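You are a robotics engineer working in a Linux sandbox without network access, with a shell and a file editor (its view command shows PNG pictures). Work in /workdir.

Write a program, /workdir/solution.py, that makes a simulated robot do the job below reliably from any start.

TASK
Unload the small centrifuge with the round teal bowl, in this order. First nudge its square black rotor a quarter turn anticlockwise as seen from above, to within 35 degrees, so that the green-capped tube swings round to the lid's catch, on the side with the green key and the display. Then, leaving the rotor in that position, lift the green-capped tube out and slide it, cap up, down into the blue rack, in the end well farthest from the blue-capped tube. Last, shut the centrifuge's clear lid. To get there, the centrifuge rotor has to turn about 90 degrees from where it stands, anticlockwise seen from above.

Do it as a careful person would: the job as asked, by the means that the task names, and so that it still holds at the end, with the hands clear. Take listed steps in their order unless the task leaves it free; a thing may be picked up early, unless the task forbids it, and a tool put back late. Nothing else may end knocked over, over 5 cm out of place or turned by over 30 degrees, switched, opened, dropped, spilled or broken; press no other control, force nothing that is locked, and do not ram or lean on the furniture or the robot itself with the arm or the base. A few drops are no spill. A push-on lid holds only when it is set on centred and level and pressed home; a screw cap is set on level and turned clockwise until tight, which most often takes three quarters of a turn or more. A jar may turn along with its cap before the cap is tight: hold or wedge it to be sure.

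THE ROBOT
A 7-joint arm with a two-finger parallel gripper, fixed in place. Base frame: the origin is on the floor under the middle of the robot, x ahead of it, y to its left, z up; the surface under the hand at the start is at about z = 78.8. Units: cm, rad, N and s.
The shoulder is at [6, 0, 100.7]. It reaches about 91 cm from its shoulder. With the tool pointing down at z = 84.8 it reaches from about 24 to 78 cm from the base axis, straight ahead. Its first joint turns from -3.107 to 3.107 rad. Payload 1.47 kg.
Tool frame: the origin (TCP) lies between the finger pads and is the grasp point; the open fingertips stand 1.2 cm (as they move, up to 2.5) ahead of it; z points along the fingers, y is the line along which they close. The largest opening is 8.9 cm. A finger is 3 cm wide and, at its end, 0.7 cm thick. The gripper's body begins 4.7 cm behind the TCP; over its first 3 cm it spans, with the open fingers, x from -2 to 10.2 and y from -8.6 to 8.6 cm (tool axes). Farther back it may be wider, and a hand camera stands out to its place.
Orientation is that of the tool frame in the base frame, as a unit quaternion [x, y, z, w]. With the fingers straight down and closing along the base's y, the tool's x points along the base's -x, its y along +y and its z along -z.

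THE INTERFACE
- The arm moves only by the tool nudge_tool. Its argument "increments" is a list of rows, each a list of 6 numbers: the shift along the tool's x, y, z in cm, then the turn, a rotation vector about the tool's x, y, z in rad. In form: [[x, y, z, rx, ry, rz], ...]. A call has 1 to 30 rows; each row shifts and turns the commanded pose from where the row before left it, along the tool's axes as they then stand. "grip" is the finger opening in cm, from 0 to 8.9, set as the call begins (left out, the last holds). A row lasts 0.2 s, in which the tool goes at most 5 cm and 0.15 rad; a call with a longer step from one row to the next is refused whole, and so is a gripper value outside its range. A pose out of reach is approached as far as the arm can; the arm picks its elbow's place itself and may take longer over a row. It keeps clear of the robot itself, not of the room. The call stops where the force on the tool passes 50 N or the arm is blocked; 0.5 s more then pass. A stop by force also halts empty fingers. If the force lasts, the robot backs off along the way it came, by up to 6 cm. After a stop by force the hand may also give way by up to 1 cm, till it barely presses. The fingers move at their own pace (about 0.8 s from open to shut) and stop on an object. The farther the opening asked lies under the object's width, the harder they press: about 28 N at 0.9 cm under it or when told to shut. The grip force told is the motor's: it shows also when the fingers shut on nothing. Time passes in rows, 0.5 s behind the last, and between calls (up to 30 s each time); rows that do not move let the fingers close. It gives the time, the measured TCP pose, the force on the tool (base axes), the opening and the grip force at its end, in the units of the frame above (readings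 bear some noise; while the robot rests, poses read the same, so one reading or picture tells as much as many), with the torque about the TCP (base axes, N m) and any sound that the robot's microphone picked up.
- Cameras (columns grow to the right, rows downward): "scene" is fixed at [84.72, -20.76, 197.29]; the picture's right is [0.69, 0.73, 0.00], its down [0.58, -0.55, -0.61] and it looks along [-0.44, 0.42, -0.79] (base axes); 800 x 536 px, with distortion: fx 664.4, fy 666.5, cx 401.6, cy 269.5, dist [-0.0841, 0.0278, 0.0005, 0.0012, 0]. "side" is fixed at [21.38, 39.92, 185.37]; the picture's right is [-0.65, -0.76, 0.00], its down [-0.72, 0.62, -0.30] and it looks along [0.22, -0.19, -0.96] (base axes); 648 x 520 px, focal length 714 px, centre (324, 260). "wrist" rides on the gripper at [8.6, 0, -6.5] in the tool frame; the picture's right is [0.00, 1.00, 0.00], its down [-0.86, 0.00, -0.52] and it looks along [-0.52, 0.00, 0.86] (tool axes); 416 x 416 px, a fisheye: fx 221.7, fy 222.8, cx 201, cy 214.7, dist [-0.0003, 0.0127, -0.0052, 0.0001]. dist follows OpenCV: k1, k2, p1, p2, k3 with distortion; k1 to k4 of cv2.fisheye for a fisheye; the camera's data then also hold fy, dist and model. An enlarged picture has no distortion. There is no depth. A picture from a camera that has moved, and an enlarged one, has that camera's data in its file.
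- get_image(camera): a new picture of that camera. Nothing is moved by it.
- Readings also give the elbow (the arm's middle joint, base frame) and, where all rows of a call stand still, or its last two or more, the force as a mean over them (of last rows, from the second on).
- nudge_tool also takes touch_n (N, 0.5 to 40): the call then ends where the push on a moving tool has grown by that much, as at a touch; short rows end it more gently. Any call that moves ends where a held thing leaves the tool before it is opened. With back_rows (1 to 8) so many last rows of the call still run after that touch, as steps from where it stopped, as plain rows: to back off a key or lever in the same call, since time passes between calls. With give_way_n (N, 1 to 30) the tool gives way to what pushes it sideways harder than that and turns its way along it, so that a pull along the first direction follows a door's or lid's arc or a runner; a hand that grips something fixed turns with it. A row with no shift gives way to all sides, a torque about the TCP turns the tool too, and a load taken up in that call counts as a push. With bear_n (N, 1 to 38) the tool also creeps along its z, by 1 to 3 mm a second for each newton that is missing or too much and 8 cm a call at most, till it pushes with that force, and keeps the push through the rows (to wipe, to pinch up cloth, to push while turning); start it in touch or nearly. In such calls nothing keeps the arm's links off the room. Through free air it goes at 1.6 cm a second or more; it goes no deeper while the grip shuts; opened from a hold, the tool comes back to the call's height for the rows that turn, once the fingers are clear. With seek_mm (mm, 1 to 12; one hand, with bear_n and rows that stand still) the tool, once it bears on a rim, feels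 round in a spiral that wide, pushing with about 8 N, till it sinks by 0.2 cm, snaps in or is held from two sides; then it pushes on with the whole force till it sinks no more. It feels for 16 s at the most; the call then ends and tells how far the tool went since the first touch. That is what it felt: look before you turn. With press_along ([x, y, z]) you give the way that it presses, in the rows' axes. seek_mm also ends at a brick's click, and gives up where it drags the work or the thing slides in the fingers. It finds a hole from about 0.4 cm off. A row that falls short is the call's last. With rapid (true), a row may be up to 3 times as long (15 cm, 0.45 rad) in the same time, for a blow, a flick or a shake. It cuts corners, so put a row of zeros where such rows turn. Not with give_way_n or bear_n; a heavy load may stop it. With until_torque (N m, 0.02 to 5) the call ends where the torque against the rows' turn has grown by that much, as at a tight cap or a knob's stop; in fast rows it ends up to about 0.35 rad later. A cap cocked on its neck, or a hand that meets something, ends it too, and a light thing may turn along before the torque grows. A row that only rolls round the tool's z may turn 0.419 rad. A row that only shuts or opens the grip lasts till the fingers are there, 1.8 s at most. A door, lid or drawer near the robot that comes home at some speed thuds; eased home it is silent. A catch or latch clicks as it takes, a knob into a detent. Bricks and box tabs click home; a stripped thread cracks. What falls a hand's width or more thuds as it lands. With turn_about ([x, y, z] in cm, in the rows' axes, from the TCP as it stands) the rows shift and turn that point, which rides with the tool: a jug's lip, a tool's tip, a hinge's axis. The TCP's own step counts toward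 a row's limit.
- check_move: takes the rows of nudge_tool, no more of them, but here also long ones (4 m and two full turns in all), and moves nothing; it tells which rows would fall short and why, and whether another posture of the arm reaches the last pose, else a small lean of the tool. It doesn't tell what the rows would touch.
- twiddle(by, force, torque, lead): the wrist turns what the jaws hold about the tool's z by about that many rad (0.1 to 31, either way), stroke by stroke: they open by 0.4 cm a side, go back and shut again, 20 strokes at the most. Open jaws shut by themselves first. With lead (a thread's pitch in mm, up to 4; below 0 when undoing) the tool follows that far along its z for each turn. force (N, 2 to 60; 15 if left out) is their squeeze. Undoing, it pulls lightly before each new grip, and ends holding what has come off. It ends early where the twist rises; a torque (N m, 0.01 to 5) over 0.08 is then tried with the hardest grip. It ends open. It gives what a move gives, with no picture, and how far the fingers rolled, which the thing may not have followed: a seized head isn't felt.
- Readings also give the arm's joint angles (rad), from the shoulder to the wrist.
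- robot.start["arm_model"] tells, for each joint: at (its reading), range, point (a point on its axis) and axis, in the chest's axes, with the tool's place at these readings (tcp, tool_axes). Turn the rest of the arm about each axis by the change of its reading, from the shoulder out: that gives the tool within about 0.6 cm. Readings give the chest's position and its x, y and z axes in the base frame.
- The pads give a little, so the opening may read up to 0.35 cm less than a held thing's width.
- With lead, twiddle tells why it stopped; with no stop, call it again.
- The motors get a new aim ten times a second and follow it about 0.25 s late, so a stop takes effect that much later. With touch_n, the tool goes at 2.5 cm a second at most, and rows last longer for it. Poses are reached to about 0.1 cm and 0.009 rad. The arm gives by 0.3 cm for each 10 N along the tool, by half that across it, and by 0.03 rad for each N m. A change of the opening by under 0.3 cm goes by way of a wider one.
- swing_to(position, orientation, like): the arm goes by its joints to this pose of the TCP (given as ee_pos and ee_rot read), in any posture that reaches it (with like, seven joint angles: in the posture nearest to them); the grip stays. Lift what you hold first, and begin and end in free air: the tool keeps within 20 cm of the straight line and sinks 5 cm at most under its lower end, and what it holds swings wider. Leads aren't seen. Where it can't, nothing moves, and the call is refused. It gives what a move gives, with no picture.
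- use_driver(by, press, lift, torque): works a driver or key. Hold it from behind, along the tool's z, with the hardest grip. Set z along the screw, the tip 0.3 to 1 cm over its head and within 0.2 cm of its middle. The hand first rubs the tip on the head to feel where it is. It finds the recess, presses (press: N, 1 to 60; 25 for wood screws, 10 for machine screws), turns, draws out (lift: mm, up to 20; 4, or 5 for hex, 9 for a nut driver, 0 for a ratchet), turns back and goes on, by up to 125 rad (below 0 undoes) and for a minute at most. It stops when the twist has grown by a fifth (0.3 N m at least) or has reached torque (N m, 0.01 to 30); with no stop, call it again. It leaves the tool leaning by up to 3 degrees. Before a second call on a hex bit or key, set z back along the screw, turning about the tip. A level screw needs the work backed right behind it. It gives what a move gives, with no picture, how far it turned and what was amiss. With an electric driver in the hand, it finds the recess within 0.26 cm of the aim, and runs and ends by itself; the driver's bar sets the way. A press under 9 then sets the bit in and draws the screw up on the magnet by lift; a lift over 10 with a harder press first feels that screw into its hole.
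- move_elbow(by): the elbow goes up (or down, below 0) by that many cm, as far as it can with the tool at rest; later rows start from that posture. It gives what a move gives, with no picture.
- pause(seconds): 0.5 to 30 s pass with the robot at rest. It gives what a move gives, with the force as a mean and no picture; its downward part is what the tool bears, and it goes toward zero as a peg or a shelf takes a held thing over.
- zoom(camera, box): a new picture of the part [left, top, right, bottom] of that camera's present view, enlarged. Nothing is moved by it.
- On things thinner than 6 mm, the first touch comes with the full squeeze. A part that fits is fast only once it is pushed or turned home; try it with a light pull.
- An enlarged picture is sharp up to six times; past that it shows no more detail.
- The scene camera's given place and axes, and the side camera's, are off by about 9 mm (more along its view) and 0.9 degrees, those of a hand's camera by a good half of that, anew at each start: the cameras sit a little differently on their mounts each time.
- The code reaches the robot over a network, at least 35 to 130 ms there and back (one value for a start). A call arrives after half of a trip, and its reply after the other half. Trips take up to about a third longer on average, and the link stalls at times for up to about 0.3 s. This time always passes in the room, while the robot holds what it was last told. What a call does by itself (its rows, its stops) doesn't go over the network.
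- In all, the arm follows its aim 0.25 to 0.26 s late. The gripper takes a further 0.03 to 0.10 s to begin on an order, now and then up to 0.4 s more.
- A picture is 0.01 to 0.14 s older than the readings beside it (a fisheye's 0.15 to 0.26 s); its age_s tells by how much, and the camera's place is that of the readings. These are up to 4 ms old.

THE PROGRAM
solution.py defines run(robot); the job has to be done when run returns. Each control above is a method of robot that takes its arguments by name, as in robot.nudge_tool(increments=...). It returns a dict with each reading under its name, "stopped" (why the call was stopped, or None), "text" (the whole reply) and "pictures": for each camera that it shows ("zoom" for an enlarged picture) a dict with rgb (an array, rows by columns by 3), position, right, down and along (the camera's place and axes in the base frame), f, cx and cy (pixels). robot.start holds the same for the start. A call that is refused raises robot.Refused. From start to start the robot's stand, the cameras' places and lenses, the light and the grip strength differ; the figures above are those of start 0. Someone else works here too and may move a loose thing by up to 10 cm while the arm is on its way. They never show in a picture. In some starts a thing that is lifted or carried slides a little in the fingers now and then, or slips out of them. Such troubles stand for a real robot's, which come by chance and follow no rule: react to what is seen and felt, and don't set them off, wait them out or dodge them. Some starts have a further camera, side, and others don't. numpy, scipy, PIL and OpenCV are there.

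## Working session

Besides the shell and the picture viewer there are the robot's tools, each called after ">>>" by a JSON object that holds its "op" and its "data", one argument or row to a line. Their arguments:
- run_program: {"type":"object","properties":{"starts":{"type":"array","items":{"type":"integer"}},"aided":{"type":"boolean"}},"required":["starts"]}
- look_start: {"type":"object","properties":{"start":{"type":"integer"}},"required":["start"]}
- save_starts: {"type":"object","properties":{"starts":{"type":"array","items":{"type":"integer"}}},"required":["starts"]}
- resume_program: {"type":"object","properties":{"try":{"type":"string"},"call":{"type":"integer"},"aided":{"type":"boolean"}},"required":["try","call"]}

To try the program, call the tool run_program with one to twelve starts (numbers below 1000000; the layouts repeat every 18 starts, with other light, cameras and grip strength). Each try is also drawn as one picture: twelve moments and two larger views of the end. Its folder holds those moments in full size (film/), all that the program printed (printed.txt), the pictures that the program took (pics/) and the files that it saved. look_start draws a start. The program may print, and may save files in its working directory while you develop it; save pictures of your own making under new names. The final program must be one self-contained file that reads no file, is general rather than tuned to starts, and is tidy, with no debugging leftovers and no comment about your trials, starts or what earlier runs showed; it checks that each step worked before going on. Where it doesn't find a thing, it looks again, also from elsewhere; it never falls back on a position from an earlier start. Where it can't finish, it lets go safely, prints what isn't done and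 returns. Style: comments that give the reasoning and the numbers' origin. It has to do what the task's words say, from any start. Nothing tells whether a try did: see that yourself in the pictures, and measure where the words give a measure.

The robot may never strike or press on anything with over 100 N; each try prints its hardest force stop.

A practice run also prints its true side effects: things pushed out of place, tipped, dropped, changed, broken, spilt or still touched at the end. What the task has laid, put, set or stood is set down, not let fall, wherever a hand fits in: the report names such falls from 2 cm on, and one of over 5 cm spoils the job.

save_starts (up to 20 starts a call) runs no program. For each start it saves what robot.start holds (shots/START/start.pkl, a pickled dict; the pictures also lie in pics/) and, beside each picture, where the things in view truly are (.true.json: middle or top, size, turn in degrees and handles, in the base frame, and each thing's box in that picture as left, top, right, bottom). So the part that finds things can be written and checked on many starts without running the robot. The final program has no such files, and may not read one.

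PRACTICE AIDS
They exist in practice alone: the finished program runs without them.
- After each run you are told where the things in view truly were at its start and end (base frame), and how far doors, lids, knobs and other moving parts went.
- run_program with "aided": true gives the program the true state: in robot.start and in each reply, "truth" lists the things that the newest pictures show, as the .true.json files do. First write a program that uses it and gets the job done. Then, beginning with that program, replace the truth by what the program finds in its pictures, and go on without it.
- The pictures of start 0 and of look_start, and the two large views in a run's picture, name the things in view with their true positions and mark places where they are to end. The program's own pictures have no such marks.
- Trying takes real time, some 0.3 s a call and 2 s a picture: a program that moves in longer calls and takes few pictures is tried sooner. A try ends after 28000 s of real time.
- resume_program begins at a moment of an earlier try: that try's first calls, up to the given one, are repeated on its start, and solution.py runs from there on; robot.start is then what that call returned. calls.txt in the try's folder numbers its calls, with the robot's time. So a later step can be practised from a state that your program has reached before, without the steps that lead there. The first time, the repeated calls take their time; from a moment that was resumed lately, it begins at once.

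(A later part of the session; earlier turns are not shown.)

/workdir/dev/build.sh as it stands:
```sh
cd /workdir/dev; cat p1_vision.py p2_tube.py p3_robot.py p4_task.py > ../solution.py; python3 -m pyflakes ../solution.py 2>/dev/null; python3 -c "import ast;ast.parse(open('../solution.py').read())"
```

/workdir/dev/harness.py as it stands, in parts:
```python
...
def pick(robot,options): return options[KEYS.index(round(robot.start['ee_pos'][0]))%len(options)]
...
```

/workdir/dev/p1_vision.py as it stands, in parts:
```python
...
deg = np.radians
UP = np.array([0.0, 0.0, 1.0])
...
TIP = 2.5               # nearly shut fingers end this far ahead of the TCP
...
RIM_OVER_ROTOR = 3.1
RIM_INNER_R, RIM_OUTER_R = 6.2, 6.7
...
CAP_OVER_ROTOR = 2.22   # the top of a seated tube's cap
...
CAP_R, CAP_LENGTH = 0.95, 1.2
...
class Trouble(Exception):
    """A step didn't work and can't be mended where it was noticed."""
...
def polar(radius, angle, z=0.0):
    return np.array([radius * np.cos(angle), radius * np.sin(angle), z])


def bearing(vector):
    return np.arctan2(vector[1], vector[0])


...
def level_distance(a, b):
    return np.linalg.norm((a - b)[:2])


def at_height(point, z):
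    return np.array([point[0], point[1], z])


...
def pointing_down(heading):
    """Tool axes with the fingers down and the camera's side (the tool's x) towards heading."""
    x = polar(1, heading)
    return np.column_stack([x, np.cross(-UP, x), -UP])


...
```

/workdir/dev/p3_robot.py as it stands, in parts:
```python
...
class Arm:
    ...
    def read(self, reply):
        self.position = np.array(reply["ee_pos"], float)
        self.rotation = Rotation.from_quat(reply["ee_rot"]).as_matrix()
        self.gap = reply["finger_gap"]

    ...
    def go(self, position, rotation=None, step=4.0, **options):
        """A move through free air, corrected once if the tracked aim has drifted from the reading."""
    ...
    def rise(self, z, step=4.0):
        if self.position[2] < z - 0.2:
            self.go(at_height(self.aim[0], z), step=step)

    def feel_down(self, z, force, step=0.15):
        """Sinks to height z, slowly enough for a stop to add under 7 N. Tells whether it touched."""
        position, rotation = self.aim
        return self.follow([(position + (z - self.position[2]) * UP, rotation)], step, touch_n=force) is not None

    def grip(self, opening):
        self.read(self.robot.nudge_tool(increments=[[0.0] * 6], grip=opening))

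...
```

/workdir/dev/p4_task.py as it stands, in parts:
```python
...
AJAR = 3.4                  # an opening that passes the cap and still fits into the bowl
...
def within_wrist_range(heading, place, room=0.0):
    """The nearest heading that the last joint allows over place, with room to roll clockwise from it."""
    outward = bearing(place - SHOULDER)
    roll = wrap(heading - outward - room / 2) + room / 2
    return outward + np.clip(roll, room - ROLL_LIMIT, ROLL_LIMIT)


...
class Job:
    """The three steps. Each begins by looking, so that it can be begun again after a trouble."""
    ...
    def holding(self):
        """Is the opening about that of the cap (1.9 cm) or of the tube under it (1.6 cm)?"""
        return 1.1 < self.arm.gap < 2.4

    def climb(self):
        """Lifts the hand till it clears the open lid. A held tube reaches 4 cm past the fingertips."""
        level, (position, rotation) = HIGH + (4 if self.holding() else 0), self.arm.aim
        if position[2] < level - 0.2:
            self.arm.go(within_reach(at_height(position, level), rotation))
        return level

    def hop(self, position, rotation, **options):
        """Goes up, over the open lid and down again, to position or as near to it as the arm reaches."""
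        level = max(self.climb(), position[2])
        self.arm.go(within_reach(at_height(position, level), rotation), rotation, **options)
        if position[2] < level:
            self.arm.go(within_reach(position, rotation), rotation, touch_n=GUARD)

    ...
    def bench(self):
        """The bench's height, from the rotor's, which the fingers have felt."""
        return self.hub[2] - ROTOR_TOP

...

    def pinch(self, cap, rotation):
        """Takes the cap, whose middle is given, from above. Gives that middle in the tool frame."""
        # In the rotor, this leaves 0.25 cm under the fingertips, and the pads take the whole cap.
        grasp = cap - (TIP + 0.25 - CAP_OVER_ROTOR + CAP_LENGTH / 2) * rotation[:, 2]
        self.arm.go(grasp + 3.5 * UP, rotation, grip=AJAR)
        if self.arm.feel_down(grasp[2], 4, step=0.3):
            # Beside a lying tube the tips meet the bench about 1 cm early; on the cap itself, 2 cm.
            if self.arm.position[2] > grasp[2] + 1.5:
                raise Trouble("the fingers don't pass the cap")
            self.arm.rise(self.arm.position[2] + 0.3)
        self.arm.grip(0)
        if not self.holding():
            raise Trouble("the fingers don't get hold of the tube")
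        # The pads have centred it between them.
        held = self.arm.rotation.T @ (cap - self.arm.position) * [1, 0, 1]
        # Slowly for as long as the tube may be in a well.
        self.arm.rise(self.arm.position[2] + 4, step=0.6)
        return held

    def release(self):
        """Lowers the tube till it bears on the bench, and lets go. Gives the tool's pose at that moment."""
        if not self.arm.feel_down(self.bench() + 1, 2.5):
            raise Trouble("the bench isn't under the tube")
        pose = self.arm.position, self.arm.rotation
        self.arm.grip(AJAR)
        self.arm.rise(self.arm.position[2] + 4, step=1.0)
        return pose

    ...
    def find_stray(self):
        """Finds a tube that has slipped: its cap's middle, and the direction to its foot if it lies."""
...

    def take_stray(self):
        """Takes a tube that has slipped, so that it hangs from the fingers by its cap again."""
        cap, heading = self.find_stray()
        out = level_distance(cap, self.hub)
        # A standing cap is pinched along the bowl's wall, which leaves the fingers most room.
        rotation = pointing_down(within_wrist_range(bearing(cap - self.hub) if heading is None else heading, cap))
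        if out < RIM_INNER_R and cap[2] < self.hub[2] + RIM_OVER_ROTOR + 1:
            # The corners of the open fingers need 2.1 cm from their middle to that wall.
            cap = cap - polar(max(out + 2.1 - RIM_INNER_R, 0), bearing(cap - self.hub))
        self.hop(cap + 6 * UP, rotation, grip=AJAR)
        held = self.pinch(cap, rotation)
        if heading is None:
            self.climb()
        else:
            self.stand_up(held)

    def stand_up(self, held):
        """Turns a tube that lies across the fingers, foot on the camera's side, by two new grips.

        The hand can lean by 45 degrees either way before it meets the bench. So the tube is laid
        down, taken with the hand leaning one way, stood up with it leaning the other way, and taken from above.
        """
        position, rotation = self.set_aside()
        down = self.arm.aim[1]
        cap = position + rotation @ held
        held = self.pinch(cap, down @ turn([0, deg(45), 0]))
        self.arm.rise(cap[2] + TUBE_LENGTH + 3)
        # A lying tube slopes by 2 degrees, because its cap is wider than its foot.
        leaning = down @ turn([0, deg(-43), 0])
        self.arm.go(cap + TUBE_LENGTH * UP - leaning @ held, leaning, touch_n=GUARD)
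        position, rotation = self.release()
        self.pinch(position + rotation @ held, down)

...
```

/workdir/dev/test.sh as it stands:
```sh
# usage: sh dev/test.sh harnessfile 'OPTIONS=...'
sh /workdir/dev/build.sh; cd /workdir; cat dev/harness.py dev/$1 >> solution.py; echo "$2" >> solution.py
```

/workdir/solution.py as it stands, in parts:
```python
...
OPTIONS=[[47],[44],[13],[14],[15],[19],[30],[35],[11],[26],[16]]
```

>>> {"op": "run_program", "data": {
  "starts": [0,1,2,3,4,5,7,8,9,10,11],
  "aided": true
}}

```text
start 0: the program ran to its end; ended at 147 s after 81 calls; force stops 0; side effects: none; picture: runs/022_start0/film.png
truly, at the start (base frame, cm): centrifuge rotor middle [37.5, 37.5, 85.8], turned to 45.0 degrees (shut 0.0, open 360.0); blue rack fourth well top [55.8, 19.2, 79.2], turned -45.0 degrees; centrifuge lid middle [43.2, 43.3, 99.6], turned to 98.8 degrees (shut 0.0, open 100.0)
truly, at the end (base frame, cm): centrifuge rotor middle [37.5, 37.5, 85.8], turned to 135.9 degrees (shut 0.0, open 360.0); sample tube middle [55.8, 19.2, 82.0], turned 13.0 degrees; blue rack fourth well top [55.8, 19.2, 79.2], turned -45.0 degrees; centrifuge lid middle [37.1, 37.2, 91.5], turned to -0.0 degrees (shut 0.0, open 100.0); centrifuge start key middle [33.7, 28.6, 83.5], slid to -0.0 (shut 0.0, open 0.2); tube cap middle [50.3, 24.7, 84.4], turned -45.0 degrees; mini centrifuge middle [36.3, 36.4, 85.2], turned -45.0 degrees; sample tube middle [50.3, 24.7, 82.0], turned -45.0 degrees; tube cap middle [55.8, 19.2, 84.4], turned 13.0 degrees; blue tube rack middle [53.0, 21.9, 80.4], turned -45.0 degrees; mini centrifuge cord middle [36.2, 47.9, 80.2]; mini centrifuge plug middle [38.1, 53.7, 80.9], turned -46.0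 degrees; narrow tube rack middle [51.7, 54.4, 82.0], turned -45.0 degrees; tube cap middle [68.3, 42.4, 85.7], turned -75.0 degrees
truly, parts that move: centrifuge rotor turns from 0 (shut) to 360 (open) degrees: 45 at the start, 45 to 136.6 on the way, 135.9 at the end; centrifuge lid turns from 0 (shut) to 100 (open) degrees: 98.8 at the start, -0 to 98.9 on the way, -0 at the end; centrifuge start key slides from 0 (shut) to 2 (open) mm: -0 at the start, -0 to -0 on the way, -0 at the end; side clamp switch turns from 0 (shut) to 24 (open) degrees: -0 at the start, -0 to -0 on the way, -0 at the end; tube clamp switch turns from 0 (shut) to 24 (open) degrees: -0 at the start, -0 to -0 on the way, -0 at the end; clamp jaw slides from 0 (shut) to 7 (open) mm: -0 at the start, -0 to -0 on the way, -0 at the end
drop at [47]
DROP at [55.9, 19.13, 89.43]
Trouble in move_tube: the tube doesn't hang in the fingers.
Done: the rotor is turned, the tube stands in the rack and the lid is shut.

start 1: the program ran to its end; ended at 149 s after 90 calls; force stops 0; side effects: none; picture: runs/022_start1/film.png
truly, at the start (base frame, cm): centrifuge rotor middle [37.5, 44.6, 85.8], turned to 45.0 degrees (shut 0.0, open 360.0); sample tube middle [35.4, 46.7, 86.9], turned -45.0 degrees; blue rack fourth well top [55.8, 26.2, 79.2], turned -45.0 degrees; centrifuge lid middle [43.2, 50.3, 99.6], turned to 98.8 degrees (shut 0.0, open 100.0); tube cap middle [35.4, 46.7, 89.3], turned -45.0 degrees
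truly, at the end (base frame, cm): centrifuge rotor middle [37.5, 44.6, 85.8], turned to 134.6 degrees (shut 0.0, open 360.0); sample tube middle [55.7, 26.3, 82.0], turned -1.0 degrees; blue rack fourth well top [55.8, 26.2, 79.2], turned -45.0 degrees; centrifuge lid middle [37.1, 44.2, 91.5], turned to -0.0 degrees (shut 0.0, open 100.0); centrifuge start key middle [33.7, 35.7, 83.5], slid to -0.0 (shut 0.0, open 0.2); tube cap middle [50.3, 31.7, 84.4], turned -45.0 degrees; mini centrifuge middle [36.3, 43.4, 85.2], turned -45.0 degrees; sample tube middle [50.3, 31.7, 82.0], turned -45.0 degrees; tube cap middle [55.7, 26.3, 84.4], turned -1.0 degrees; blue tube rack middle [53.0, 29.0, 80.4], turned -45.0 degrees; mini centrifuge cord middle [36.2, 55.0, 80.2]; mini centrifuge plug middle [38.1, 60.8, 80.9], turned -46.0 degrees; tube cap middle [68.3, 49.5, 85.7], turned -75.0 degrees; narrow tube rack middle [51.7, 61.4, 82.0], turned -45.0 degrees; tube cap middle [69.9, 51.1, 85.7], turned -50.0 degrees
truly, parts that move: centrifuge rotor turns from 0 (shut) to 360 (open) degrees: 45 at the start, 42.7 to 134.9 on the way, 134.6 at the end; centrifuge lid turns from 0 (shut) to 100 (open) degrees: 98.8 at the start, -0 to 98.9 on the way, -0 at the end; centrifuge start key slides from 0 (shut) to 2 (open) mm: -0 at the start, -0 to -0 on the way, -0 at the end; side clamp switch turns from 0 (shut) to 24 (open) degrees: -0 at the start, -0 to -0 on the way, -0 at the end; tube clamp switch turns from 0 (shut) to 24 (open) degrees: -0 at the start, -0 to -0 on the way, -0 at the end; clamp jaw slides from 0 (shut) to 7 (open) mm: -0 at the start, -0 to -0 on the way, -0 at the end
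drop at [44]
DROP at [56.06, 26.16, 93.3]
Trouble in move_tube: the tube doesn't hang in the fingers.
Done: the rotor is turned, the tube stands in the rack and the lid is shut.

start 2: the program ran to its end; ended at 300 s after 157 calls; force stops 0; side effects: none; picture: runs/022_start2/film.png
truly, at the start (base frame, cm): centrifuge rotor middle [33.9, 41.1, 85.8], turned to 45.0 degrees (shut 0.0, open 360.0); sample tube middle [31.8, 43.1, 86.9], turned -45.0 degrees; blue rack fourth well top [52.2, 22.7, 79.2], turned -45.0 degrees; centrifuge lid middle [39.7, 46.8, 99.6], turned to 98.8 degrees (shut 0.0, open 100.0); tube cap middle [31.8, 43.1, 89.3], turned -45.0 degrees; centrifuge start key middle [30.1, 32.1, 83.5], slid to -0.0 (shut 0.0, open 0.2); tube cap middle [46.7, 28.2, 84.4], turned -45.0 degrees; mini centrifuge middle [32.8, 39.9, 85.2], turned -45.0 degrees; sample tube middle [46.7, 28.2, 82.0], turned -45.0 degrees
truly, at the end (base frame, cm): centrifuge rotor middle [33.9, 41.0, 85.8], turned to 142.6 degrees (shut 0.0, open 360.0); sample tube middle [52.4, 22.7, 82.0], turned -146.0 degrees; blue rack fourth well top [52.3, 22.7, 79.2], turned -45.0 degrees; centrifuge lid middle [33.6, 40.7, 91.5], turned to -0.0 degrees (shut 0.0, open 100.0); centrifuge start key middle [30.1, 32.1, 83.5], slid to -0.0 (shut 0.0, open 0.2); tube cap middle [46.8, 28.2, 84.4], turned -45.0 degrees; mini centrifuge middle [32.8, 39.9, 85.2], turned -45.0 degrees; sample tube middle [46.8, 28.2, 82.0], turned -45.0 degrees; tube cap middle [52.4, 22.7, 84.4], turned -146.0 degrees; blue tube rack middle [49.6, 25.5, 80.4], turned -45.0 degrees; mini centrifuge cord middle [32.6, 51.5, 80.2]; mini centrifuge plug middle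 [34.6, 57.3, 80.9], turned -46.0 degrees; tube cap middle [64.7, 46.0, 85.7], turned -75.0 degrees; narrow tube rack middle [48.1, 57.9, 82.0], turned -45.0 degrees; tube cap middle [66.4, 47.6, 85.7], turned -50.0 degrees
truly, parts that move: centrifuge rotor turns from 0 (shut) to 360 (open) degrees: 45 at the start, 45 to 142.6 on the way, 142.6 at the end; centrifuge lid turns from 0 (shut) to 100 (open) degrees: 98.8 at the start, -0 to 98.9 on the way, -0 at the end; centrifuge start key slides from 0 (shut) to 2 (open) mm: -0 at the start, -0 to -0 on the way, -0 at the end; side clamp switch turns from 0 (shut) to 24 (open) degrees: -0 at the start, -0 to -0 on the way, -0 at the end; tube clamp switch turns from 0 (shut) to 24 (open) degrees: -0 at the start, -0 to -0 on the way, -0 at the end; clamp jaw slides from 0 (shut) to 7 (open) mm: -0 at the start, -0 to -0 on the way, -0 at the end
drop at [13]
DROP at [35.34, 35.31, 100.53]
Trouble in move_tube: the arm didn't get to [ 42.4  28.3 100.6]: the held thing left the tool.
  find_stray [31.94 41.16 88.89] 291
  pinch [-0.01 -0.    1.35]
  pinch [-0.8   0.    1.91]
  see_hold [-0.13  0.05  0.87] [-0.1  -0.03  6.67] z=89.89
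  feel_down caught 0.43
  see_hold [-0.17  0.05  0.9 ] [-0.12 -0.03  6.71] z=89.89
Done: the rotor is turned, the tube stands in the rack and the lid is shut.

start 3: the program ran to its end; ended at 244 s after 143 calls; force stops 0; side effects: none; picture: runs/022_start3/film.png
truly, at the start (base frame, cm): centrifuge rotor middle [37.5, 37.5, 85.8], turned to 45.0 degrees (shut 0.0, open 360.0); sample tube middle [35.4, 39.6, 86.9], turned -45.0 degrees; blue rack fourth well top [55.8, 19.2, 79.2], turned -45.0 degrees; centrifuge lid middle [43.2, 43.3, 99.6], turned to 98.8 degrees (shut 0.0, open 100.0)
truly, at the end (base frame, cm): centrifuge rotor middle [37.5, 37.5, 85.8], turned to 135.1 degrees (shut 0.0, open 360.0); sample tube middle [55.9, 19.1, 82.0], turned -77.0 degrees; blue rack fourth well top [55.8, 19.1, 79.2], turned -45.0 degrees; centrifuge lid middle [37.1, 37.2, 91.5], turned to -0.0 degrees (shut 0.0, open 100.0); centrifuge start key middle [33.6, 28.6, 83.5], slid to -0.0 (shut 0.0, open 0.2); tube cap middle [50.3, 24.7, 84.4], turned -45.0 degrees; mini centrifuge middle [36.3, 36.4, 85.2], turned -45.0 degrees; sample tube middle [50.3, 24.7, 82.0], turned -45.0 degrees; tube cap middle [55.9, 19.1, 84.4], turned -77.0 degrees; blue tube rack middle [53.0, 21.9, 80.4], turned -45.0 degrees; mini centrifuge cord middle [36.2, 47.9, 80.2]; mini centrifuge plug middle [38.1, 53.7, 80.9], turned -46.0 degrees; narrow tube rack middle [51.7, 54.4, 82.0], turned -45.0 degrees; tube cap middle [68.2, 42.4, 85.7], turned -75.0 degrees
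truly, parts that move: centrifuge rotor turns from 0 (shut) to 360 (open) degrees: 45 at the start, 45 to 138.2 on the way, 135.1 at the end; centrifuge lid turns from 0 (shut) to 100 (open) degrees: 98.8 at the start, -0 to 98.9 on the way, -0 at the end; centrifuge start key slides from 0 (shut) to 2 (open) mm: -0 at the start, -0 to -0 on the way, -0 at the end; side clamp switch turns from 0 (shut) to 24 (open) degrees: -0 at the start, -0 to -0 on the way, -0 at the end; tube clamp switch turns from 0 (shut) to 24 (open) degrees: -0 at the start, -0 to -0 on the way, -0 at the end; clamp jaw slides from 0 (shut) to 7 (open) mm: -0 at the start, -0 to -0 on the way, -0 at the end
drop at [14]
DROP at [38.39, 32.56, 100.61]
Trouble in move_tube: the arm didn't get to [ 46.   24.9 100.5]: the held thing left the tool.
  find_stray [38.46 32.37 91.4 ] None
  pinch [0.01 0.   2.2 ]
  see_hold [ 1.17 -0.01  1.65] [ 1.33 -0.05  7.45] z=90.51
Done: the rotor is turned, the tube stands in the rack and the lid is shut.

start 4: the program ran to its end; ended at 329 s after 179 calls; force stops 0; side effects: none; picture: runs/022_start4/film.png
truly, at the start (base frame, cm): centrifuge rotor middle [37.5, 44.6, 85.8], turned to 45.0 degrees (shut 0.0, open 360.0); sample tube middle [35.4, 46.7, 86.9], turned -45.0 degrees; blue rack fourth well top [55.8, 26.2, 79.2], turned -45.0 degrees; centrifuge lid middle [43.2, 50.3, 99.6], turned to 98.8 degrees (shut 0.0, open 100.0); tube cap middle [35.4, 46.7, 89.3], turned -45.0 degrees; centrifuge start key middle [33.7, 35.7, 83.5], slid to -0.0 (shut 0.0, open 0.2)
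truly, at the end (base frame, cm): centrifuge rotor middle [37.5, 44.6, 85.8], turned to 133.5 degrees (shut 0.0, open 360.0); sample tube middle [55.8, 26.2, 82.0], turned 178.0 degrees; blue rack fourth well top [55.8, 26.1, 79.2], turned -46.0 degrees; centrifuge lid middle [37.1, 44.2, 91.5], turned to -0.0 degrees (shut 0.0, open 100.0); centrifuge start key middle [33.7, 35.7, 83.5], slid to -0.0 (shut 0.0, open 0.2); tube cap middle [50.3, 31.7, 84.4], turned -46.0 degrees; mini centrifuge middle [36.3, 43.4, 85.2], turned -45.0 degrees; sample tube middle [50.3, 31.7, 82.0], turned -46.0 degrees; tube cap middle [55.8, 26.2, 84.4], turned 178.0 degrees; blue tube rack middle [53.0, 28.9, 80.4], turned -46.0 degrees; mini centrifuge cord middle [36.2, 55.0, 80.2]; mini centrifuge plug middle [38.1, 60.8, 80.9], turned -46.0 degrees; tube cap middle [68.3, 49.5, 85.7], turned -75.0 degrees; narrow tube rack middle [51.7, 61.4, 82.0], turned -45.0 degrees
truly, parts that move: centrifuge rotor turns from 0 (shut) to 360 (open) degrees: 45 at the start, 44.7 to 133.9 on the way, 133.5 at the end; centrifuge lid turns from 0 (shut) to 100 (open) degrees: 98.8 at the start, -0 to 98.9 on the way, -0 at the end; centrifuge start key slides from 0 (shut) to 2 (open) mm: -0 at the start, -0 to -0 on the way, -0 at the end; side clamp switch turns from 0 (shut) to 24 (open) degrees: -0 at the start, -0 to -0 on the way, -0 at the end; tube clamp switch turns from 0 (shut) to 24 (open) degrees: -0 at the start, -0 to -0 on the way, -0 at the end; clamp jaw slides from 0 (shut) to 7 (open) mm: -0 at the start, -0 to -0 on the way, -0 at the end
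drop at [15]
  pinch [ 0.23 -0.    1.25]
DROP at [38.46, 39.34, 100.33]
Trouble in move_tube: the arm didn't get to [ 46.   32.  100.6]: the held thing left the tool.
  find_stray [35.99 44.9  89.15] 279
  pinch [-0.48  0.    1.77]
  see_hold [-0.62 -0.06  0.63] [-0.6   0.29  6.43] z=89.91
Done: the rotor is turned, the tube stands in the rack and the lid is shut.

start 5: the program ran to its end; ended at 232 s after 129 calls; force stops 0; side effects: none; picture: runs/022_start5/film.png
truly, at the start (base frame, cm): centrifuge rotor middle [33.9, 41.0, 85.8], turned to 45.0 degrees (shut 0.0, open 360.0); sample tube middle [31.8, 43.1, 86.9], turned -45.0 degrees; blue rack fourth well top [52.3, 22.7, 79.2], turned -45.0 degrees; centrifuge lid middle [39.7, 46.8, 99.6], turned to 98.8 degrees (shut 0.0, open 100.0); tube cap middle [31.8, 43.1, 89.3], turned -45.0 degrees; centrifuge start key middle [30.1, 32.1, 83.5], slid to -0.0 (shut 0.0, open 0.2); mini centrifuge middle [32.8, 39.9, 85.2], turned -45.0 degrees
truly, at the end (base frame, cm): centrifuge rotor middle [33.9, 41.0, 85.8], turned to 139.3 degrees (shut 0.0, open 360.0); sample tube middle [52.3, 22.6, 82.0], turned -89.0 degrees; blue rack fourth well top [52.2, 22.6, 79.2], turned -46.0 degrees; centrifuge lid middle [33.6, 40.7, 91.5], turned to -0.0 degrees (shut 0.0, open 100.0); centrifuge start key middle [30.1, 32.1, 83.5], slid to -0.0 (shut 0.0, open 0.2); tube cap middle [46.7, 28.2, 84.4], turned -46.0 degrees; mini centrifuge middle [32.8, 39.9, 85.2], turned -45.0 degrees; sample tube middle [46.7, 28.2, 82.0], turned -46.0 degrees; tube cap middle [52.3, 22.6, 84.4], turned -89.0 degrees; blue tube rack middle [49.5, 25.4, 80.4], turned -46.0 degrees; mini centrifuge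 cord middle [32.6, 51.4, 80.2]; mini centrifuge plug middle [34.6, 57.3, 80.9], turned -46.0 degrees; tube cap middle [64.7, 45.9, 85.7], turned -75.0 degrees; narrow tube rack middle [48.1, 57.9, 82.0], turned -45.0 degrees; tube cap middle [66.4, 47.6, 85.7], turned -50.0 degrees
truly, parts that move: centrifuge rotor turns from 0 (shut) to 360 (open) degrees: 45 at the start, 45 to 140.3 on the way, 139.3 at the end; centrifuge lid turns from 0 (shut) to 100 (open) degrees: 98.8 at the start, -0 to 98.9 on the way, -0 at the end; centrifuge start key slides from 0 (shut) to 2 (open) mm: -0 at the start, -0 to -0 on the way, -0 at the end; side clamp switch turns from 0 (shut) to 24 (open) degrees: -0 at the start, -0 to -0 on the way, -0 at the end; tube clamp switch turns from 0 (shut) to 24 (open) degrees: -0 at the start, -0 to -0 on the way, -0 at the end; clamp jaw slides from 0 (shut) to 7 (open) mm: -0 at the start, -0 to -0 on the way, -0 at the end
drop at [19]
DROP at [38.24, 32.81, 100.65]
Trouble in move_tube: the arm didn't get to [ 42.7  28.3 100.5]: the held thing left the tool.
  find_stray [38.6  33.59 84.12] None
  pinch [-0.07  0.    1.93]
  see_hold [-0.08  0.02  1.54] [-0.03  0.06  7.34] z=90.56
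  feel_down caught 0.47
Done: the rotor is turned, the tube stands in the rack and the lid is shut.

start 7: the program ran to its end; ended at 226 s after 131 calls; force stops 0; side effects: none; picture: runs/022_start7/film.png
truly, at the start (base frame, cm): centrifuge rotor middle [37.5, 44.6, 85.8], turned to 45.0 degrees (shut 0.0, open 360.0); sample tube middle [35.3, 46.7, 86.9], turned -45.0 degrees; blue rack fourth well top [55.8, 26.3, 79.2], turned -45.0 degrees; centrifuge lid middle [43.2, 50.3, 99.6], turned to 98.8 degrees (shut 0.0, open 100.0); tube cap middle [35.3, 46.7, 89.3], turned -45.0 degrees; centrifuge start key middle [33.6, 35.7, 83.5], slid to -0.0 (shut 0.0, open 0.2); tube cap middle [50.3, 31.8, 84.4], turned -45.0 degrees; mini centrifuge middle [36.3, 43.5, 85.2], turned -45.0 degrees; sample tube middle [50.3, 31.8, 82.0], turned -45.0 degrees; blue tube rack middle [53.0, 29.0, 80.4], turned -45.0 degrees
truly, at the end (base frame, cm): centrifuge rotor middle [37.5, 44.6, 85.8], turned to 135.6 degrees (shut 0.0, open 360.0); sample tube middle [55.9, 26.2, 82.0], turned -129.0 degrees; blue rack fourth well top [55.8, 26.2, 79.2], turned -45.0 degrees; centrifuge lid middle [37.1, 44.2, 91.5], turned to -0.0 degrees (shut 0.0, open 100.0); centrifuge start key middle [33.6, 35.7, 83.5], slid to -0.0 (shut 0.0, open 0.2); tube cap middle [50.3, 31.7, 84.4], turned -45.0 degrees; mini centrifuge middle [36.3, 43.5, 85.2], turned -45.0 degrees; sample tube middle [50.3, 31.7, 82.0], turned -45.0 degrees; tube cap middle [55.9, 26.2, 84.4], turned -129.0 degrees; blue tube rack middle [53.0, 29.0, 80.4], turned -45.0 degrees; mini centrifuge cord middle [36.2, 55.0, 80.2]; mini centrifuge plug middle [38.1, 60.8, 80.9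], turned -46.0 degrees; tube cap middle [68.2, 49.5, 85.7], turned -75.0 degrees; narrow tube rack middle [51.7, 61.5, 82.0], turned -45.0 degrees
truly, parts that move: centrifuge rotor turns from 0 (shut) to 360 (open) degrees: 45 at the start, 45 to 136 on the way, 135.6 at the end; centrifuge lid turns from 0 (shut) to 100 (open) degrees: 98.8 at the start, -0 to 98.9 on the way, -0 at the end; centrifuge start key slides from 0 (shut) to 2 (open) mm: -0 at the start, -0 to -0 on the way, -0 at the end; side clamp switch turns from 0 (shut) to 24 (open) degrees: -0 at the start, -0 to -0 on the way, -0 at the end; tube clamp switch turns from 0 (shut) to 24 (open) degrees: -0 at the start, -0 to -0 on the way, -0 at the end; clamp jaw slides from 0 (shut) to 7 (open) mm: -0 at the start, -0 to -0 on the way, -0 at the end
drop at [30]
DROP at [51.07, 29.12, 100.53]
Trouble in move_tube: the arm didn't get to [ 55.7  26.3 100.5]: the held thing left the tool.
  find_stray [51.15 29.09 87.49] None
  see_hold [-0.11  0.02  0.91] [-0.09  0.06  6.71] z=89.90
  feel_down caught 0.43
Done: the rotor is turned, the tube stands in the rack and the lid is shut.

start 8: the program ran to its end; ended at 525 s after 266 calls; force stops 0; side effects: blank was dropped, not set down; picture: runs/022_start8/film.png
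truly, at the start (base frame, cm): centrifuge rotor middle [33.9, 41.0, 85.8], turned to 45.0 degrees (shut 0.0, open 360.0); sample tube middle [31.8, 43.1, 86.9], turned -45.0 degrees; blue rack fourth well top [52.3, 22.7, 79.2], turned -45.0 degrees; centrifuge lid middle [39.7, 46.8, 99.6], turned to 98.8 degrees (shut 0.0, open 100.0)
truly, at the end (base frame, cm): centrifuge rotor middle [33.9, 41.0, 85.8], turned to 136.5 degrees (shut 0.0, open 360.0); sample tube middle [52.3, 22.7, 82.0], turned 32.0 degrees; blue rack fourth well top [52.3, 22.7, 79.2], turned -45.0 degrees; centrifuge lid middle [33.6, 40.7, 91.5], turned to -0.0 degrees (shut 0.0, open 100.0); centrifuge start key middle [30.1, 32.1, 83.5], slid to -0.0 (shut 0.0, open 0.2); tube cap middle [46.7, 28.2, 84.4], turned -45.0 degrees; mini centrifuge middle [32.8, 39.9, 85.2], turned -45.0 degrees; sample tube middle [46.7, 28.2, 82.0], turned -45.0 degrees; tube cap middle [52.3, 22.7, 84.4], turned 32.0 degrees; blue tube rack middle [49.5, 25.5, 80.4], turned -45.0 degrees; mini centrifuge cord middle [32.6, 51.4, 80.2]; mini centrifuge plug middle [34.6, 57.3, 80.9], turned -46.0 degrees; tube cap middle [64.7, 45.9, 85.7], turned -75.0 degrees; narrow tube rack middle [48.1, 57.9, 82.0], turned -45.0 degrees; tube cap middle [66.4, 47.6, 85.7], turned -50.0 degrees
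truly, parts that move: centrifuge rotor turns from 0 (shut) to 360 (open) degrees: 45 at the start, 45 to 137.3 on the way, 136.5 at the end; centrifuge lid turns from 0 (shut) to 100 (open) degrees: 98.8 at the start, -0 to 98.9 on the way, -0 at the end; centrifuge start key slides from 0 (shut) to 2 (open) mm: -0 at the start, -0 to -0 on the way, -0 at the end; side clamp switch turns from 0 (shut) to 24 (open) degrees: -0 at the start, -0 to -0 on the way, -0 at the end; tube clamp switch turns from 0 (shut) to 24 (open) degrees: -0 at the start, -0 to -0 on the way, -0 at the end; clamp jaw slides from 0 (shut) to 7 (open) mm: -0 at the start, -0 to -0 on the way, -0 at the end
drop at [35]
DROP at [52.46, 22.82, 100.61]
Trouble in move_tube: the arm didn't get to [ 52.4  22.7 100.6]: the held thing left the tool.
  find_stray [55.77 13.3  79.47] 245
  pinch [-0.08 -0.    2.1 ]
  pinch [-1.2   0.    2.28]
Trouble in move_tube: the arm didn't get to [53.8 11.7 86.1]: stopped in row 2: the held thing left the tool; the commanded pose is now the measured one.
  find_stray [51.64 12.19 79.87] 307
  pinch [-0.06  0.    1.71]
Trouble in move_tube: the fingers don't get hold of the tube.
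  find_stray [56.18 10.47 79.78] 104
  pinch [0.01 0.   1.8 ]
  pinch [-0.95  0.    2.09]
Done: the rotor is turned, the tube stands in the rack and the lid is shut.

start 9: the program ran to its end; ended at 239 s after 135 calls; force stops 0; side effects: none; picture: runs/022_start9/film.png
truly, at the start (base frame, cm): centrifuge rotor middle [37.5, 44.6, 85.8], turned to 45.0 degrees (shut 0.0, open 360.0); sample tube middle [35.3, 46.7, 86.9], turned -45.0 degrees; blue rack fourth well top [55.8, 26.3, 79.2], turned -45.0 degrees; centrifuge lid middle [43.2, 50.3, 99.6], turned to 98.8 degrees (shut 0.0, open 100.0)
truly, at the end (base frame, cm): centrifuge rotor middle [37.5, 44.6, 85.8], turned to 131.9 degrees (shut 0.0, open 360.0); sample tube middle [55.9, 26.3, 82.0], turned -61.0 degrees; blue rack fourth well top [55.8, 26.2, 79.2], turned -45.0 degrees; centrifuge lid middle [37.1, 44.2, 91.5], turned to -0.0 degrees (shut 0.0, open 100.0); centrifuge start key middle [33.6, 35.7, 83.5], slid to -0.0 (shut 0.0, open 0.2); tube cap middle [50.3, 31.7, 84.4], turned -45.0 degrees; mini centrifuge middle [36.3, 43.5, 85.2], turned -45.0 degrees; sample tube middle [50.3, 31.7, 82.0], turned -45.0 degrees; tube cap middle [55.9, 26.3, 84.4], turned -61.0 degrees; blue tube rack middle [53.1, 29.0, 80.4], turned -45.0 degrees; mini centrifuge cord middle [36.2, 55.0, 80.2]; mini centrifuge plug middle [38.1, 60.8, 80.9], turned -46.0 degrees; tube cap middle [68.2, 49.5, 85.7], turned -75.0 degrees; narrow tube rack middle [51.7, 61.5, 82.0], turned -45.0 degrees
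truly, parts that move: centrifuge rotor turns from 0 (shut) to 360 (open) degrees: 45 at the start, 45 to 133 on the way, 131.9 at the end; centrifuge lid turns from 0 (shut) to 100 (open) degrees: 98.8 at the start, -0 to 98.9 on the way, -0 at the end; centrifuge start key slides from 0 (shut) to 2 (open) mm: -0 at the start, -0 to -0 on the way, -0 at the end; side clamp switch turns from 0 (shut) to 24 (open) degrees: -0 at the start, -0 to -0 on the way, -0 at the end; tube clamp switch turns from 0 (shut) to 24 (open) degrees: -0 at the start, -0 to -0 on the way, -0 at the end; clamp jaw slides from 0 (shut) to 7 (open) mm: -0 at the start, -0 to -0 on the way, -0 at the end
drop at [11]
DROP at [36.75, 41.03, 100.57]
Trouble in move_tube: the arm didn't get to [ 46.1  32.3 100.5]: the held thing left the tool.
  find_stray [36.67 38.72 92.24] None
  see_hold [ 0.51 -0.01  0.17] [-2.08  0.16  5.37] z=88.82
Done: the rotor is turned, the tube stands in the rack and the lid is shut.

start 10: the program ran to its end; ended at 301 s after 156 calls; force stops 0; side effects: none; picture: runs/022_start10/film.png
truly, at the start (base frame, cm): centrifuge rotor middle [33.9, 41.1, 85.8], turned to 45.0 degrees (shut 0.0, open 360.0); sample tube middle [31.8, 43.1, 86.9], turned -45.0 degrees; blue rack fourth well top [52.2, 22.7, 79.2], turned -45.0 degrees; centrifuge lid middle [39.7, 46.8, 99.6], turned to 98.8 degrees (shut 0.0, open 100.0)
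truly, at the end (base frame, cm): centrifuge rotor middle [33.9, 41.0, 85.8], turned to 133.4 degrees (shut 0.0, open 360.0); sample tube middle [52.2, 22.7, 82.0], turned -2.0 degrees; blue rack fourth well top [52.2, 22.7, 79.2], turned -46.0 degrees; centrifuge lid middle [33.6, 40.7, 91.5], turned to -0.0 degrees (shut 0.0, open 100.0); centrifuge start key middle [30.1, 32.1, 83.5], slid to -0.0 (shut 0.0, open 0.2); tube cap middle [46.8, 28.3, 84.4], turned -46.0 degrees; mini centrifuge middle [32.8, 39.9, 85.2], turned -45.0 degrees; sample tube middle [46.8, 28.3, 82.0], turned -46.0 degrees; tube cap middle [52.2, 22.7, 84.4], turned -2.0 degrees; blue tube rack middle [49.5, 25.5, 80.4], turned -46.0 degrees; mini centrifuge cord middle [32.6, 51.5, 80.2]; mini centrifuge plug middle [34.6, 57.3, 80.9], turned -46.0 degrees; tube cap middle [64.7, 46.0, 85.7], turned -75.0 degrees; narrow tube rack middle [48.1, 57.9, 82.0], turned -45.0 degrees; tube cap middle [66.4, 47.6, 85.7], turned -50.0 degrees
truly, parts that move: centrifuge rotor turns from 0 (shut) to 360 (open) degrees: 45 at the start, 43.9 to 134 on the way, 133.4 at the end; centrifuge lid turns from 0 (shut) to 100 (open) degrees: 98.8 at the start, -0 to 98.9 on the way, -0 at the end; centrifuge start key slides from 0 (shut) to 2 (open) mm: -0 at the start, -0 to -0 on the way, -0 at the end; side clamp switch turns from 0 (shut) to 24 (open) degrees: -0 at the start, -0 to -0 on the way, -0 at the end; tube clamp switch turns from 0 (shut) to 24 (open) degrees: -0 at the start, -0 to -0 on the way, -0 at the end; clamp jaw slides from 0 (shut) to 7 (open) mm: -0 at the start, -0 to -0 on the way, -0 at the end
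drop at [26]
DROP at [44.18, 27.57, 100.54]
Trouble in move_tube: the arm didn't get to [ 52.3  22.8 100.5]: the held thing left the tool.
  find_stray [43.36 21.06 80.21] 68
  pinch [-0.66  0.    1.74]
  see_hold [-0.39  0.01  0.6 ] [-0.39 -0.07  6.4 ] z=89.67
Done: the rotor is turned, the tube stands in the rack and the lid is shut.

start 11: the program ran to its end; ended at 260 s after 152 calls; force stops 0; side effects: none; picture: runs/022_start11/film.png
truly, at the start (base frame, cm): centrifuge rotor middle [33.9, 41.1, 85.8], turned to 45.0 degrees (shut 0.0, open 360.0); sample tube middle [31.8, 43.1, 86.9], turned -45.0 degrees; blue rack fourth well top [52.2, 22.7, 79.2], turned -45.0 degrees; centrifuge lid middle [39.7, 46.8, 99.6], turned to 98.8 degrees (shut 0.0, open 100.0); tube cap middle [31.8, 43.1, 89.3], turned -45.0 degrees; centrifuge start key middle [30.1, 32.1, 83.5], slid to -0.0 (shut 0.0, open 0.2); mini centrifuge middle [32.8, 39.9, 85.2], turned -45.0 degrees
truly, at the end (base frame, cm): centrifuge rotor middle [33.9, 41.0, 85.8], turned to 136.9 degrees (shut 0.0, open 360.0); sample tube middle [42.6, 31.9, 79.7], turned -133.0 degrees; blue rack fourth well top [52.3, 22.7, 79.2], turned -45.0 degrees; centrifuge lid middle [39.7, 46.8, 99.6], turned to 98.9 degrees (shut 0.0, open 100.0); tube cap middle [46.7, 28.2, 84.4], turned -45.0 degrees; sample tube middle [46.7, 28.2, 82.0], turned -45.0 degrees; centrifuge start key middle [30.1, 32.1, 83.5], slid to -0.0 (shut 0.0, open 0.2); tube cap middle [44.3, 30.3, 79.7], turned -133.0 degrees; blue tube rack middle [49.5, 25.5, 80.4], turned -45.0 degrees; mini centrifuge middle [32.8, 39.9, 85.2], turned -45.0 degrees; tube cap middle [64.7, 46.0, 85.7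], turned -75.0 degrees; tube cap middle [66.4, 47.6, 85.7], turned -50.0 degrees; sample tube middle [64.7, 46.0, 83.3], turned -75.0 degrees; tube cap middle [68.0, 49.3, 85.7], turned -25.0 degrees; mini centrifuge cord middle [32.6, 51.5, 80.2]; clamp jaw middle [70.3, 42.7, 83.7], slid to -0.0 (shut 0.0, open 0.7)
truly, parts that move: centrifuge rotor turns from 0 (shut) to 360 (open) degrees: 45 at the start, 44.6 to 137.2 on the way, 136.9 at the end; centrifuge lid turns from 0 (shut) to 100 (open) degrees: 98.8 at the start, 98.8 to 98.9 on the way, 98.9 at the end; centrifuge start key slides from 0 (shut) to 2 (open) mm: -0 at the start, -0 to -0 on the way, -0 at the end; side clamp switch turns from 0 (shut) to 24 (open) degrees: -0 at the start, -0 to -0 on the way, -0 at the end; tube clamp switch turns from 0 (shut) to 24 (open) degrees: -0 at the start, -0 to -0 on the way, -0 at the end; clamp jaw slides from 0 (shut) to 7 (open) mm: -0 at the start, -0 to -0 on the way, -0 at the end
drop at [16]
DROP at [36.38, 34.46, 100.51]
Trouble in move_tube: the arm didn't get to [ 42.6  28.4 100.6]: the held thing left the tool.
  find_stray [44.33 30.25 79.74] 135
Trouble in move_tube: the fingers don't pass the cap.
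  find_stray [44.35 30.26 79.9 ] 135
Trouble in move_tube: the fingers don't pass the cap.
  find_stray [44.37 30.27 79.87] 135
Trouble in move_tube: the fingers don't pass the cap.
Not done: moving the tube, shutting the lid.
```

```bash
cd /workdir/dev; python3 - <<'E'
s=open('p4_task.py').read()
old=s[s.index('    def pinch('):s.index('    def release(')]
new='''    def pinch(self, cap, rotation, shift=0.0):
        """Takes the cap from above, with the fingers shifted off its middle. Gives that in the tool frame."""
        # In the rotor, this leaves 0.25 cm under the fingertips, and the pads take the whole cap.
        grasp = cap + shift - (TIP + 0.25 - CAP_OVER_ROTOR + CAP_LENGTH / 2) * rotation[:, 2]
        self.arm.go(grasp + 3.5 * UP, rotation, grip=AJAR)
        # Beside a lying tube the tips meet the bench up to 1 cm early; on the cap itself, 2 cm.
        if self.arm.feel_down(grasp[2], 3, step=0.3) and self.arm.position[2] > grasp[2] + 1.5:
            raise Trouble("the fingers don't pass the cap")
        self.arm.grip(0)
        if not self.holding():
            raise Trouble("the fingers don't get hold of the tube")
        # The pads have centred it between them.
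        held = self.arm.rotation.T @ (cap - self.arm.position) * [1, 0, 1]
        # Slowly for as long as the tube may be in a well.
        self.arm.rise(self.arm.position[2] + 4, step=0.6)
        return held

'''
s=s.replace(old,new)
old=s[s.index('    def take_stray('):s.index('    def stand_up(')]
new='''    def take_stray(self):
        """Takes a tube that has slipped, so that it hangs from the fingers by its cap again."""
        cap, lying = self.find_stray()
        outward = bearing(cap - self.hub)
        # A standing cap is pinched along the bowl's wall, which leaves the fingers most room.
        # On a lying one they end flush with its top, which may be up against something.
        heading, shift = (outward, np.zeros(3)) if lying is None else (lying, polar(0.8, lying))
        if level_distance(cap, self.hub) < RIM_INNER_R and cap[2] < self.hub[2] + RIM_OVER_ROTOR + 1:
            # The corners of the open fingers need 2.1 cm from their middle to that wall.
            shift -= polar(max(level_distance(cap + shift, self.hub) + 2.1 - RIM_INNER_R, 0), outward)
        rotation = pointing_down(within_wrist_range(heading, cap))
        self.hop(cap + shift + 6 * UP, rotation, grip=AJAR)
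        held = self.pinch(cap, rotation, shift)
        if lying is None:
            self.climb()
        else:
            self.stand_up(held)

'''
s=s.replace(old,new)
s=s.replace('''        cap = position + rotation @ held
        held = self.pinch(cap, down @''','''        cap = at_height(position + rotation @ held, self.bench() + CAP_R)
        held = self.pinch(cap, down @''')
open('p4_task.py','w').write(s)
E
cat > h_move.py <<'E'
_take=Job.take_tube
def take_tube(self):
    opt=pick(self.arm.robot,OPTIONS)
    if not getattr(self,'moved',0):
        self.moved=1
        u,v,a=opt; d=self.rack.direction; arm=self.arm
        mid=self.rack.well+polar(2.0,d); R=pointing_down(d)
        self.hop(mid+6*UP,R,grip=7.5); arm.go(mid+0.6*UP,R,step=1); arm.grip(3.5)
        arm.rise(mid[2]+1.0,step=0.5)
        new=mid+polar(u,d)+polar(v,d+np.pi/2); R2=pointing_down(d+deg(a))
        arm.go(new+1.0*UP,R2,step=1); arm.feel_down(mid[2]+0.5,3); arm.grip(7.5); arm.rise(mid[2]+8,step=1); arm.grip(0)
        print('moved rack',opt)
    _take(self)
Job.take_tube=take_tube
E
cd ..; sh dev/test.sh h_move.py 'OPTIONS=[(-7,-7,15),(-10,0,-20),(0,10,25),(4,0,0),(2.6,0,0),(0,-6,-30),(5,8,-25)]'
```

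```text
(no output)
```

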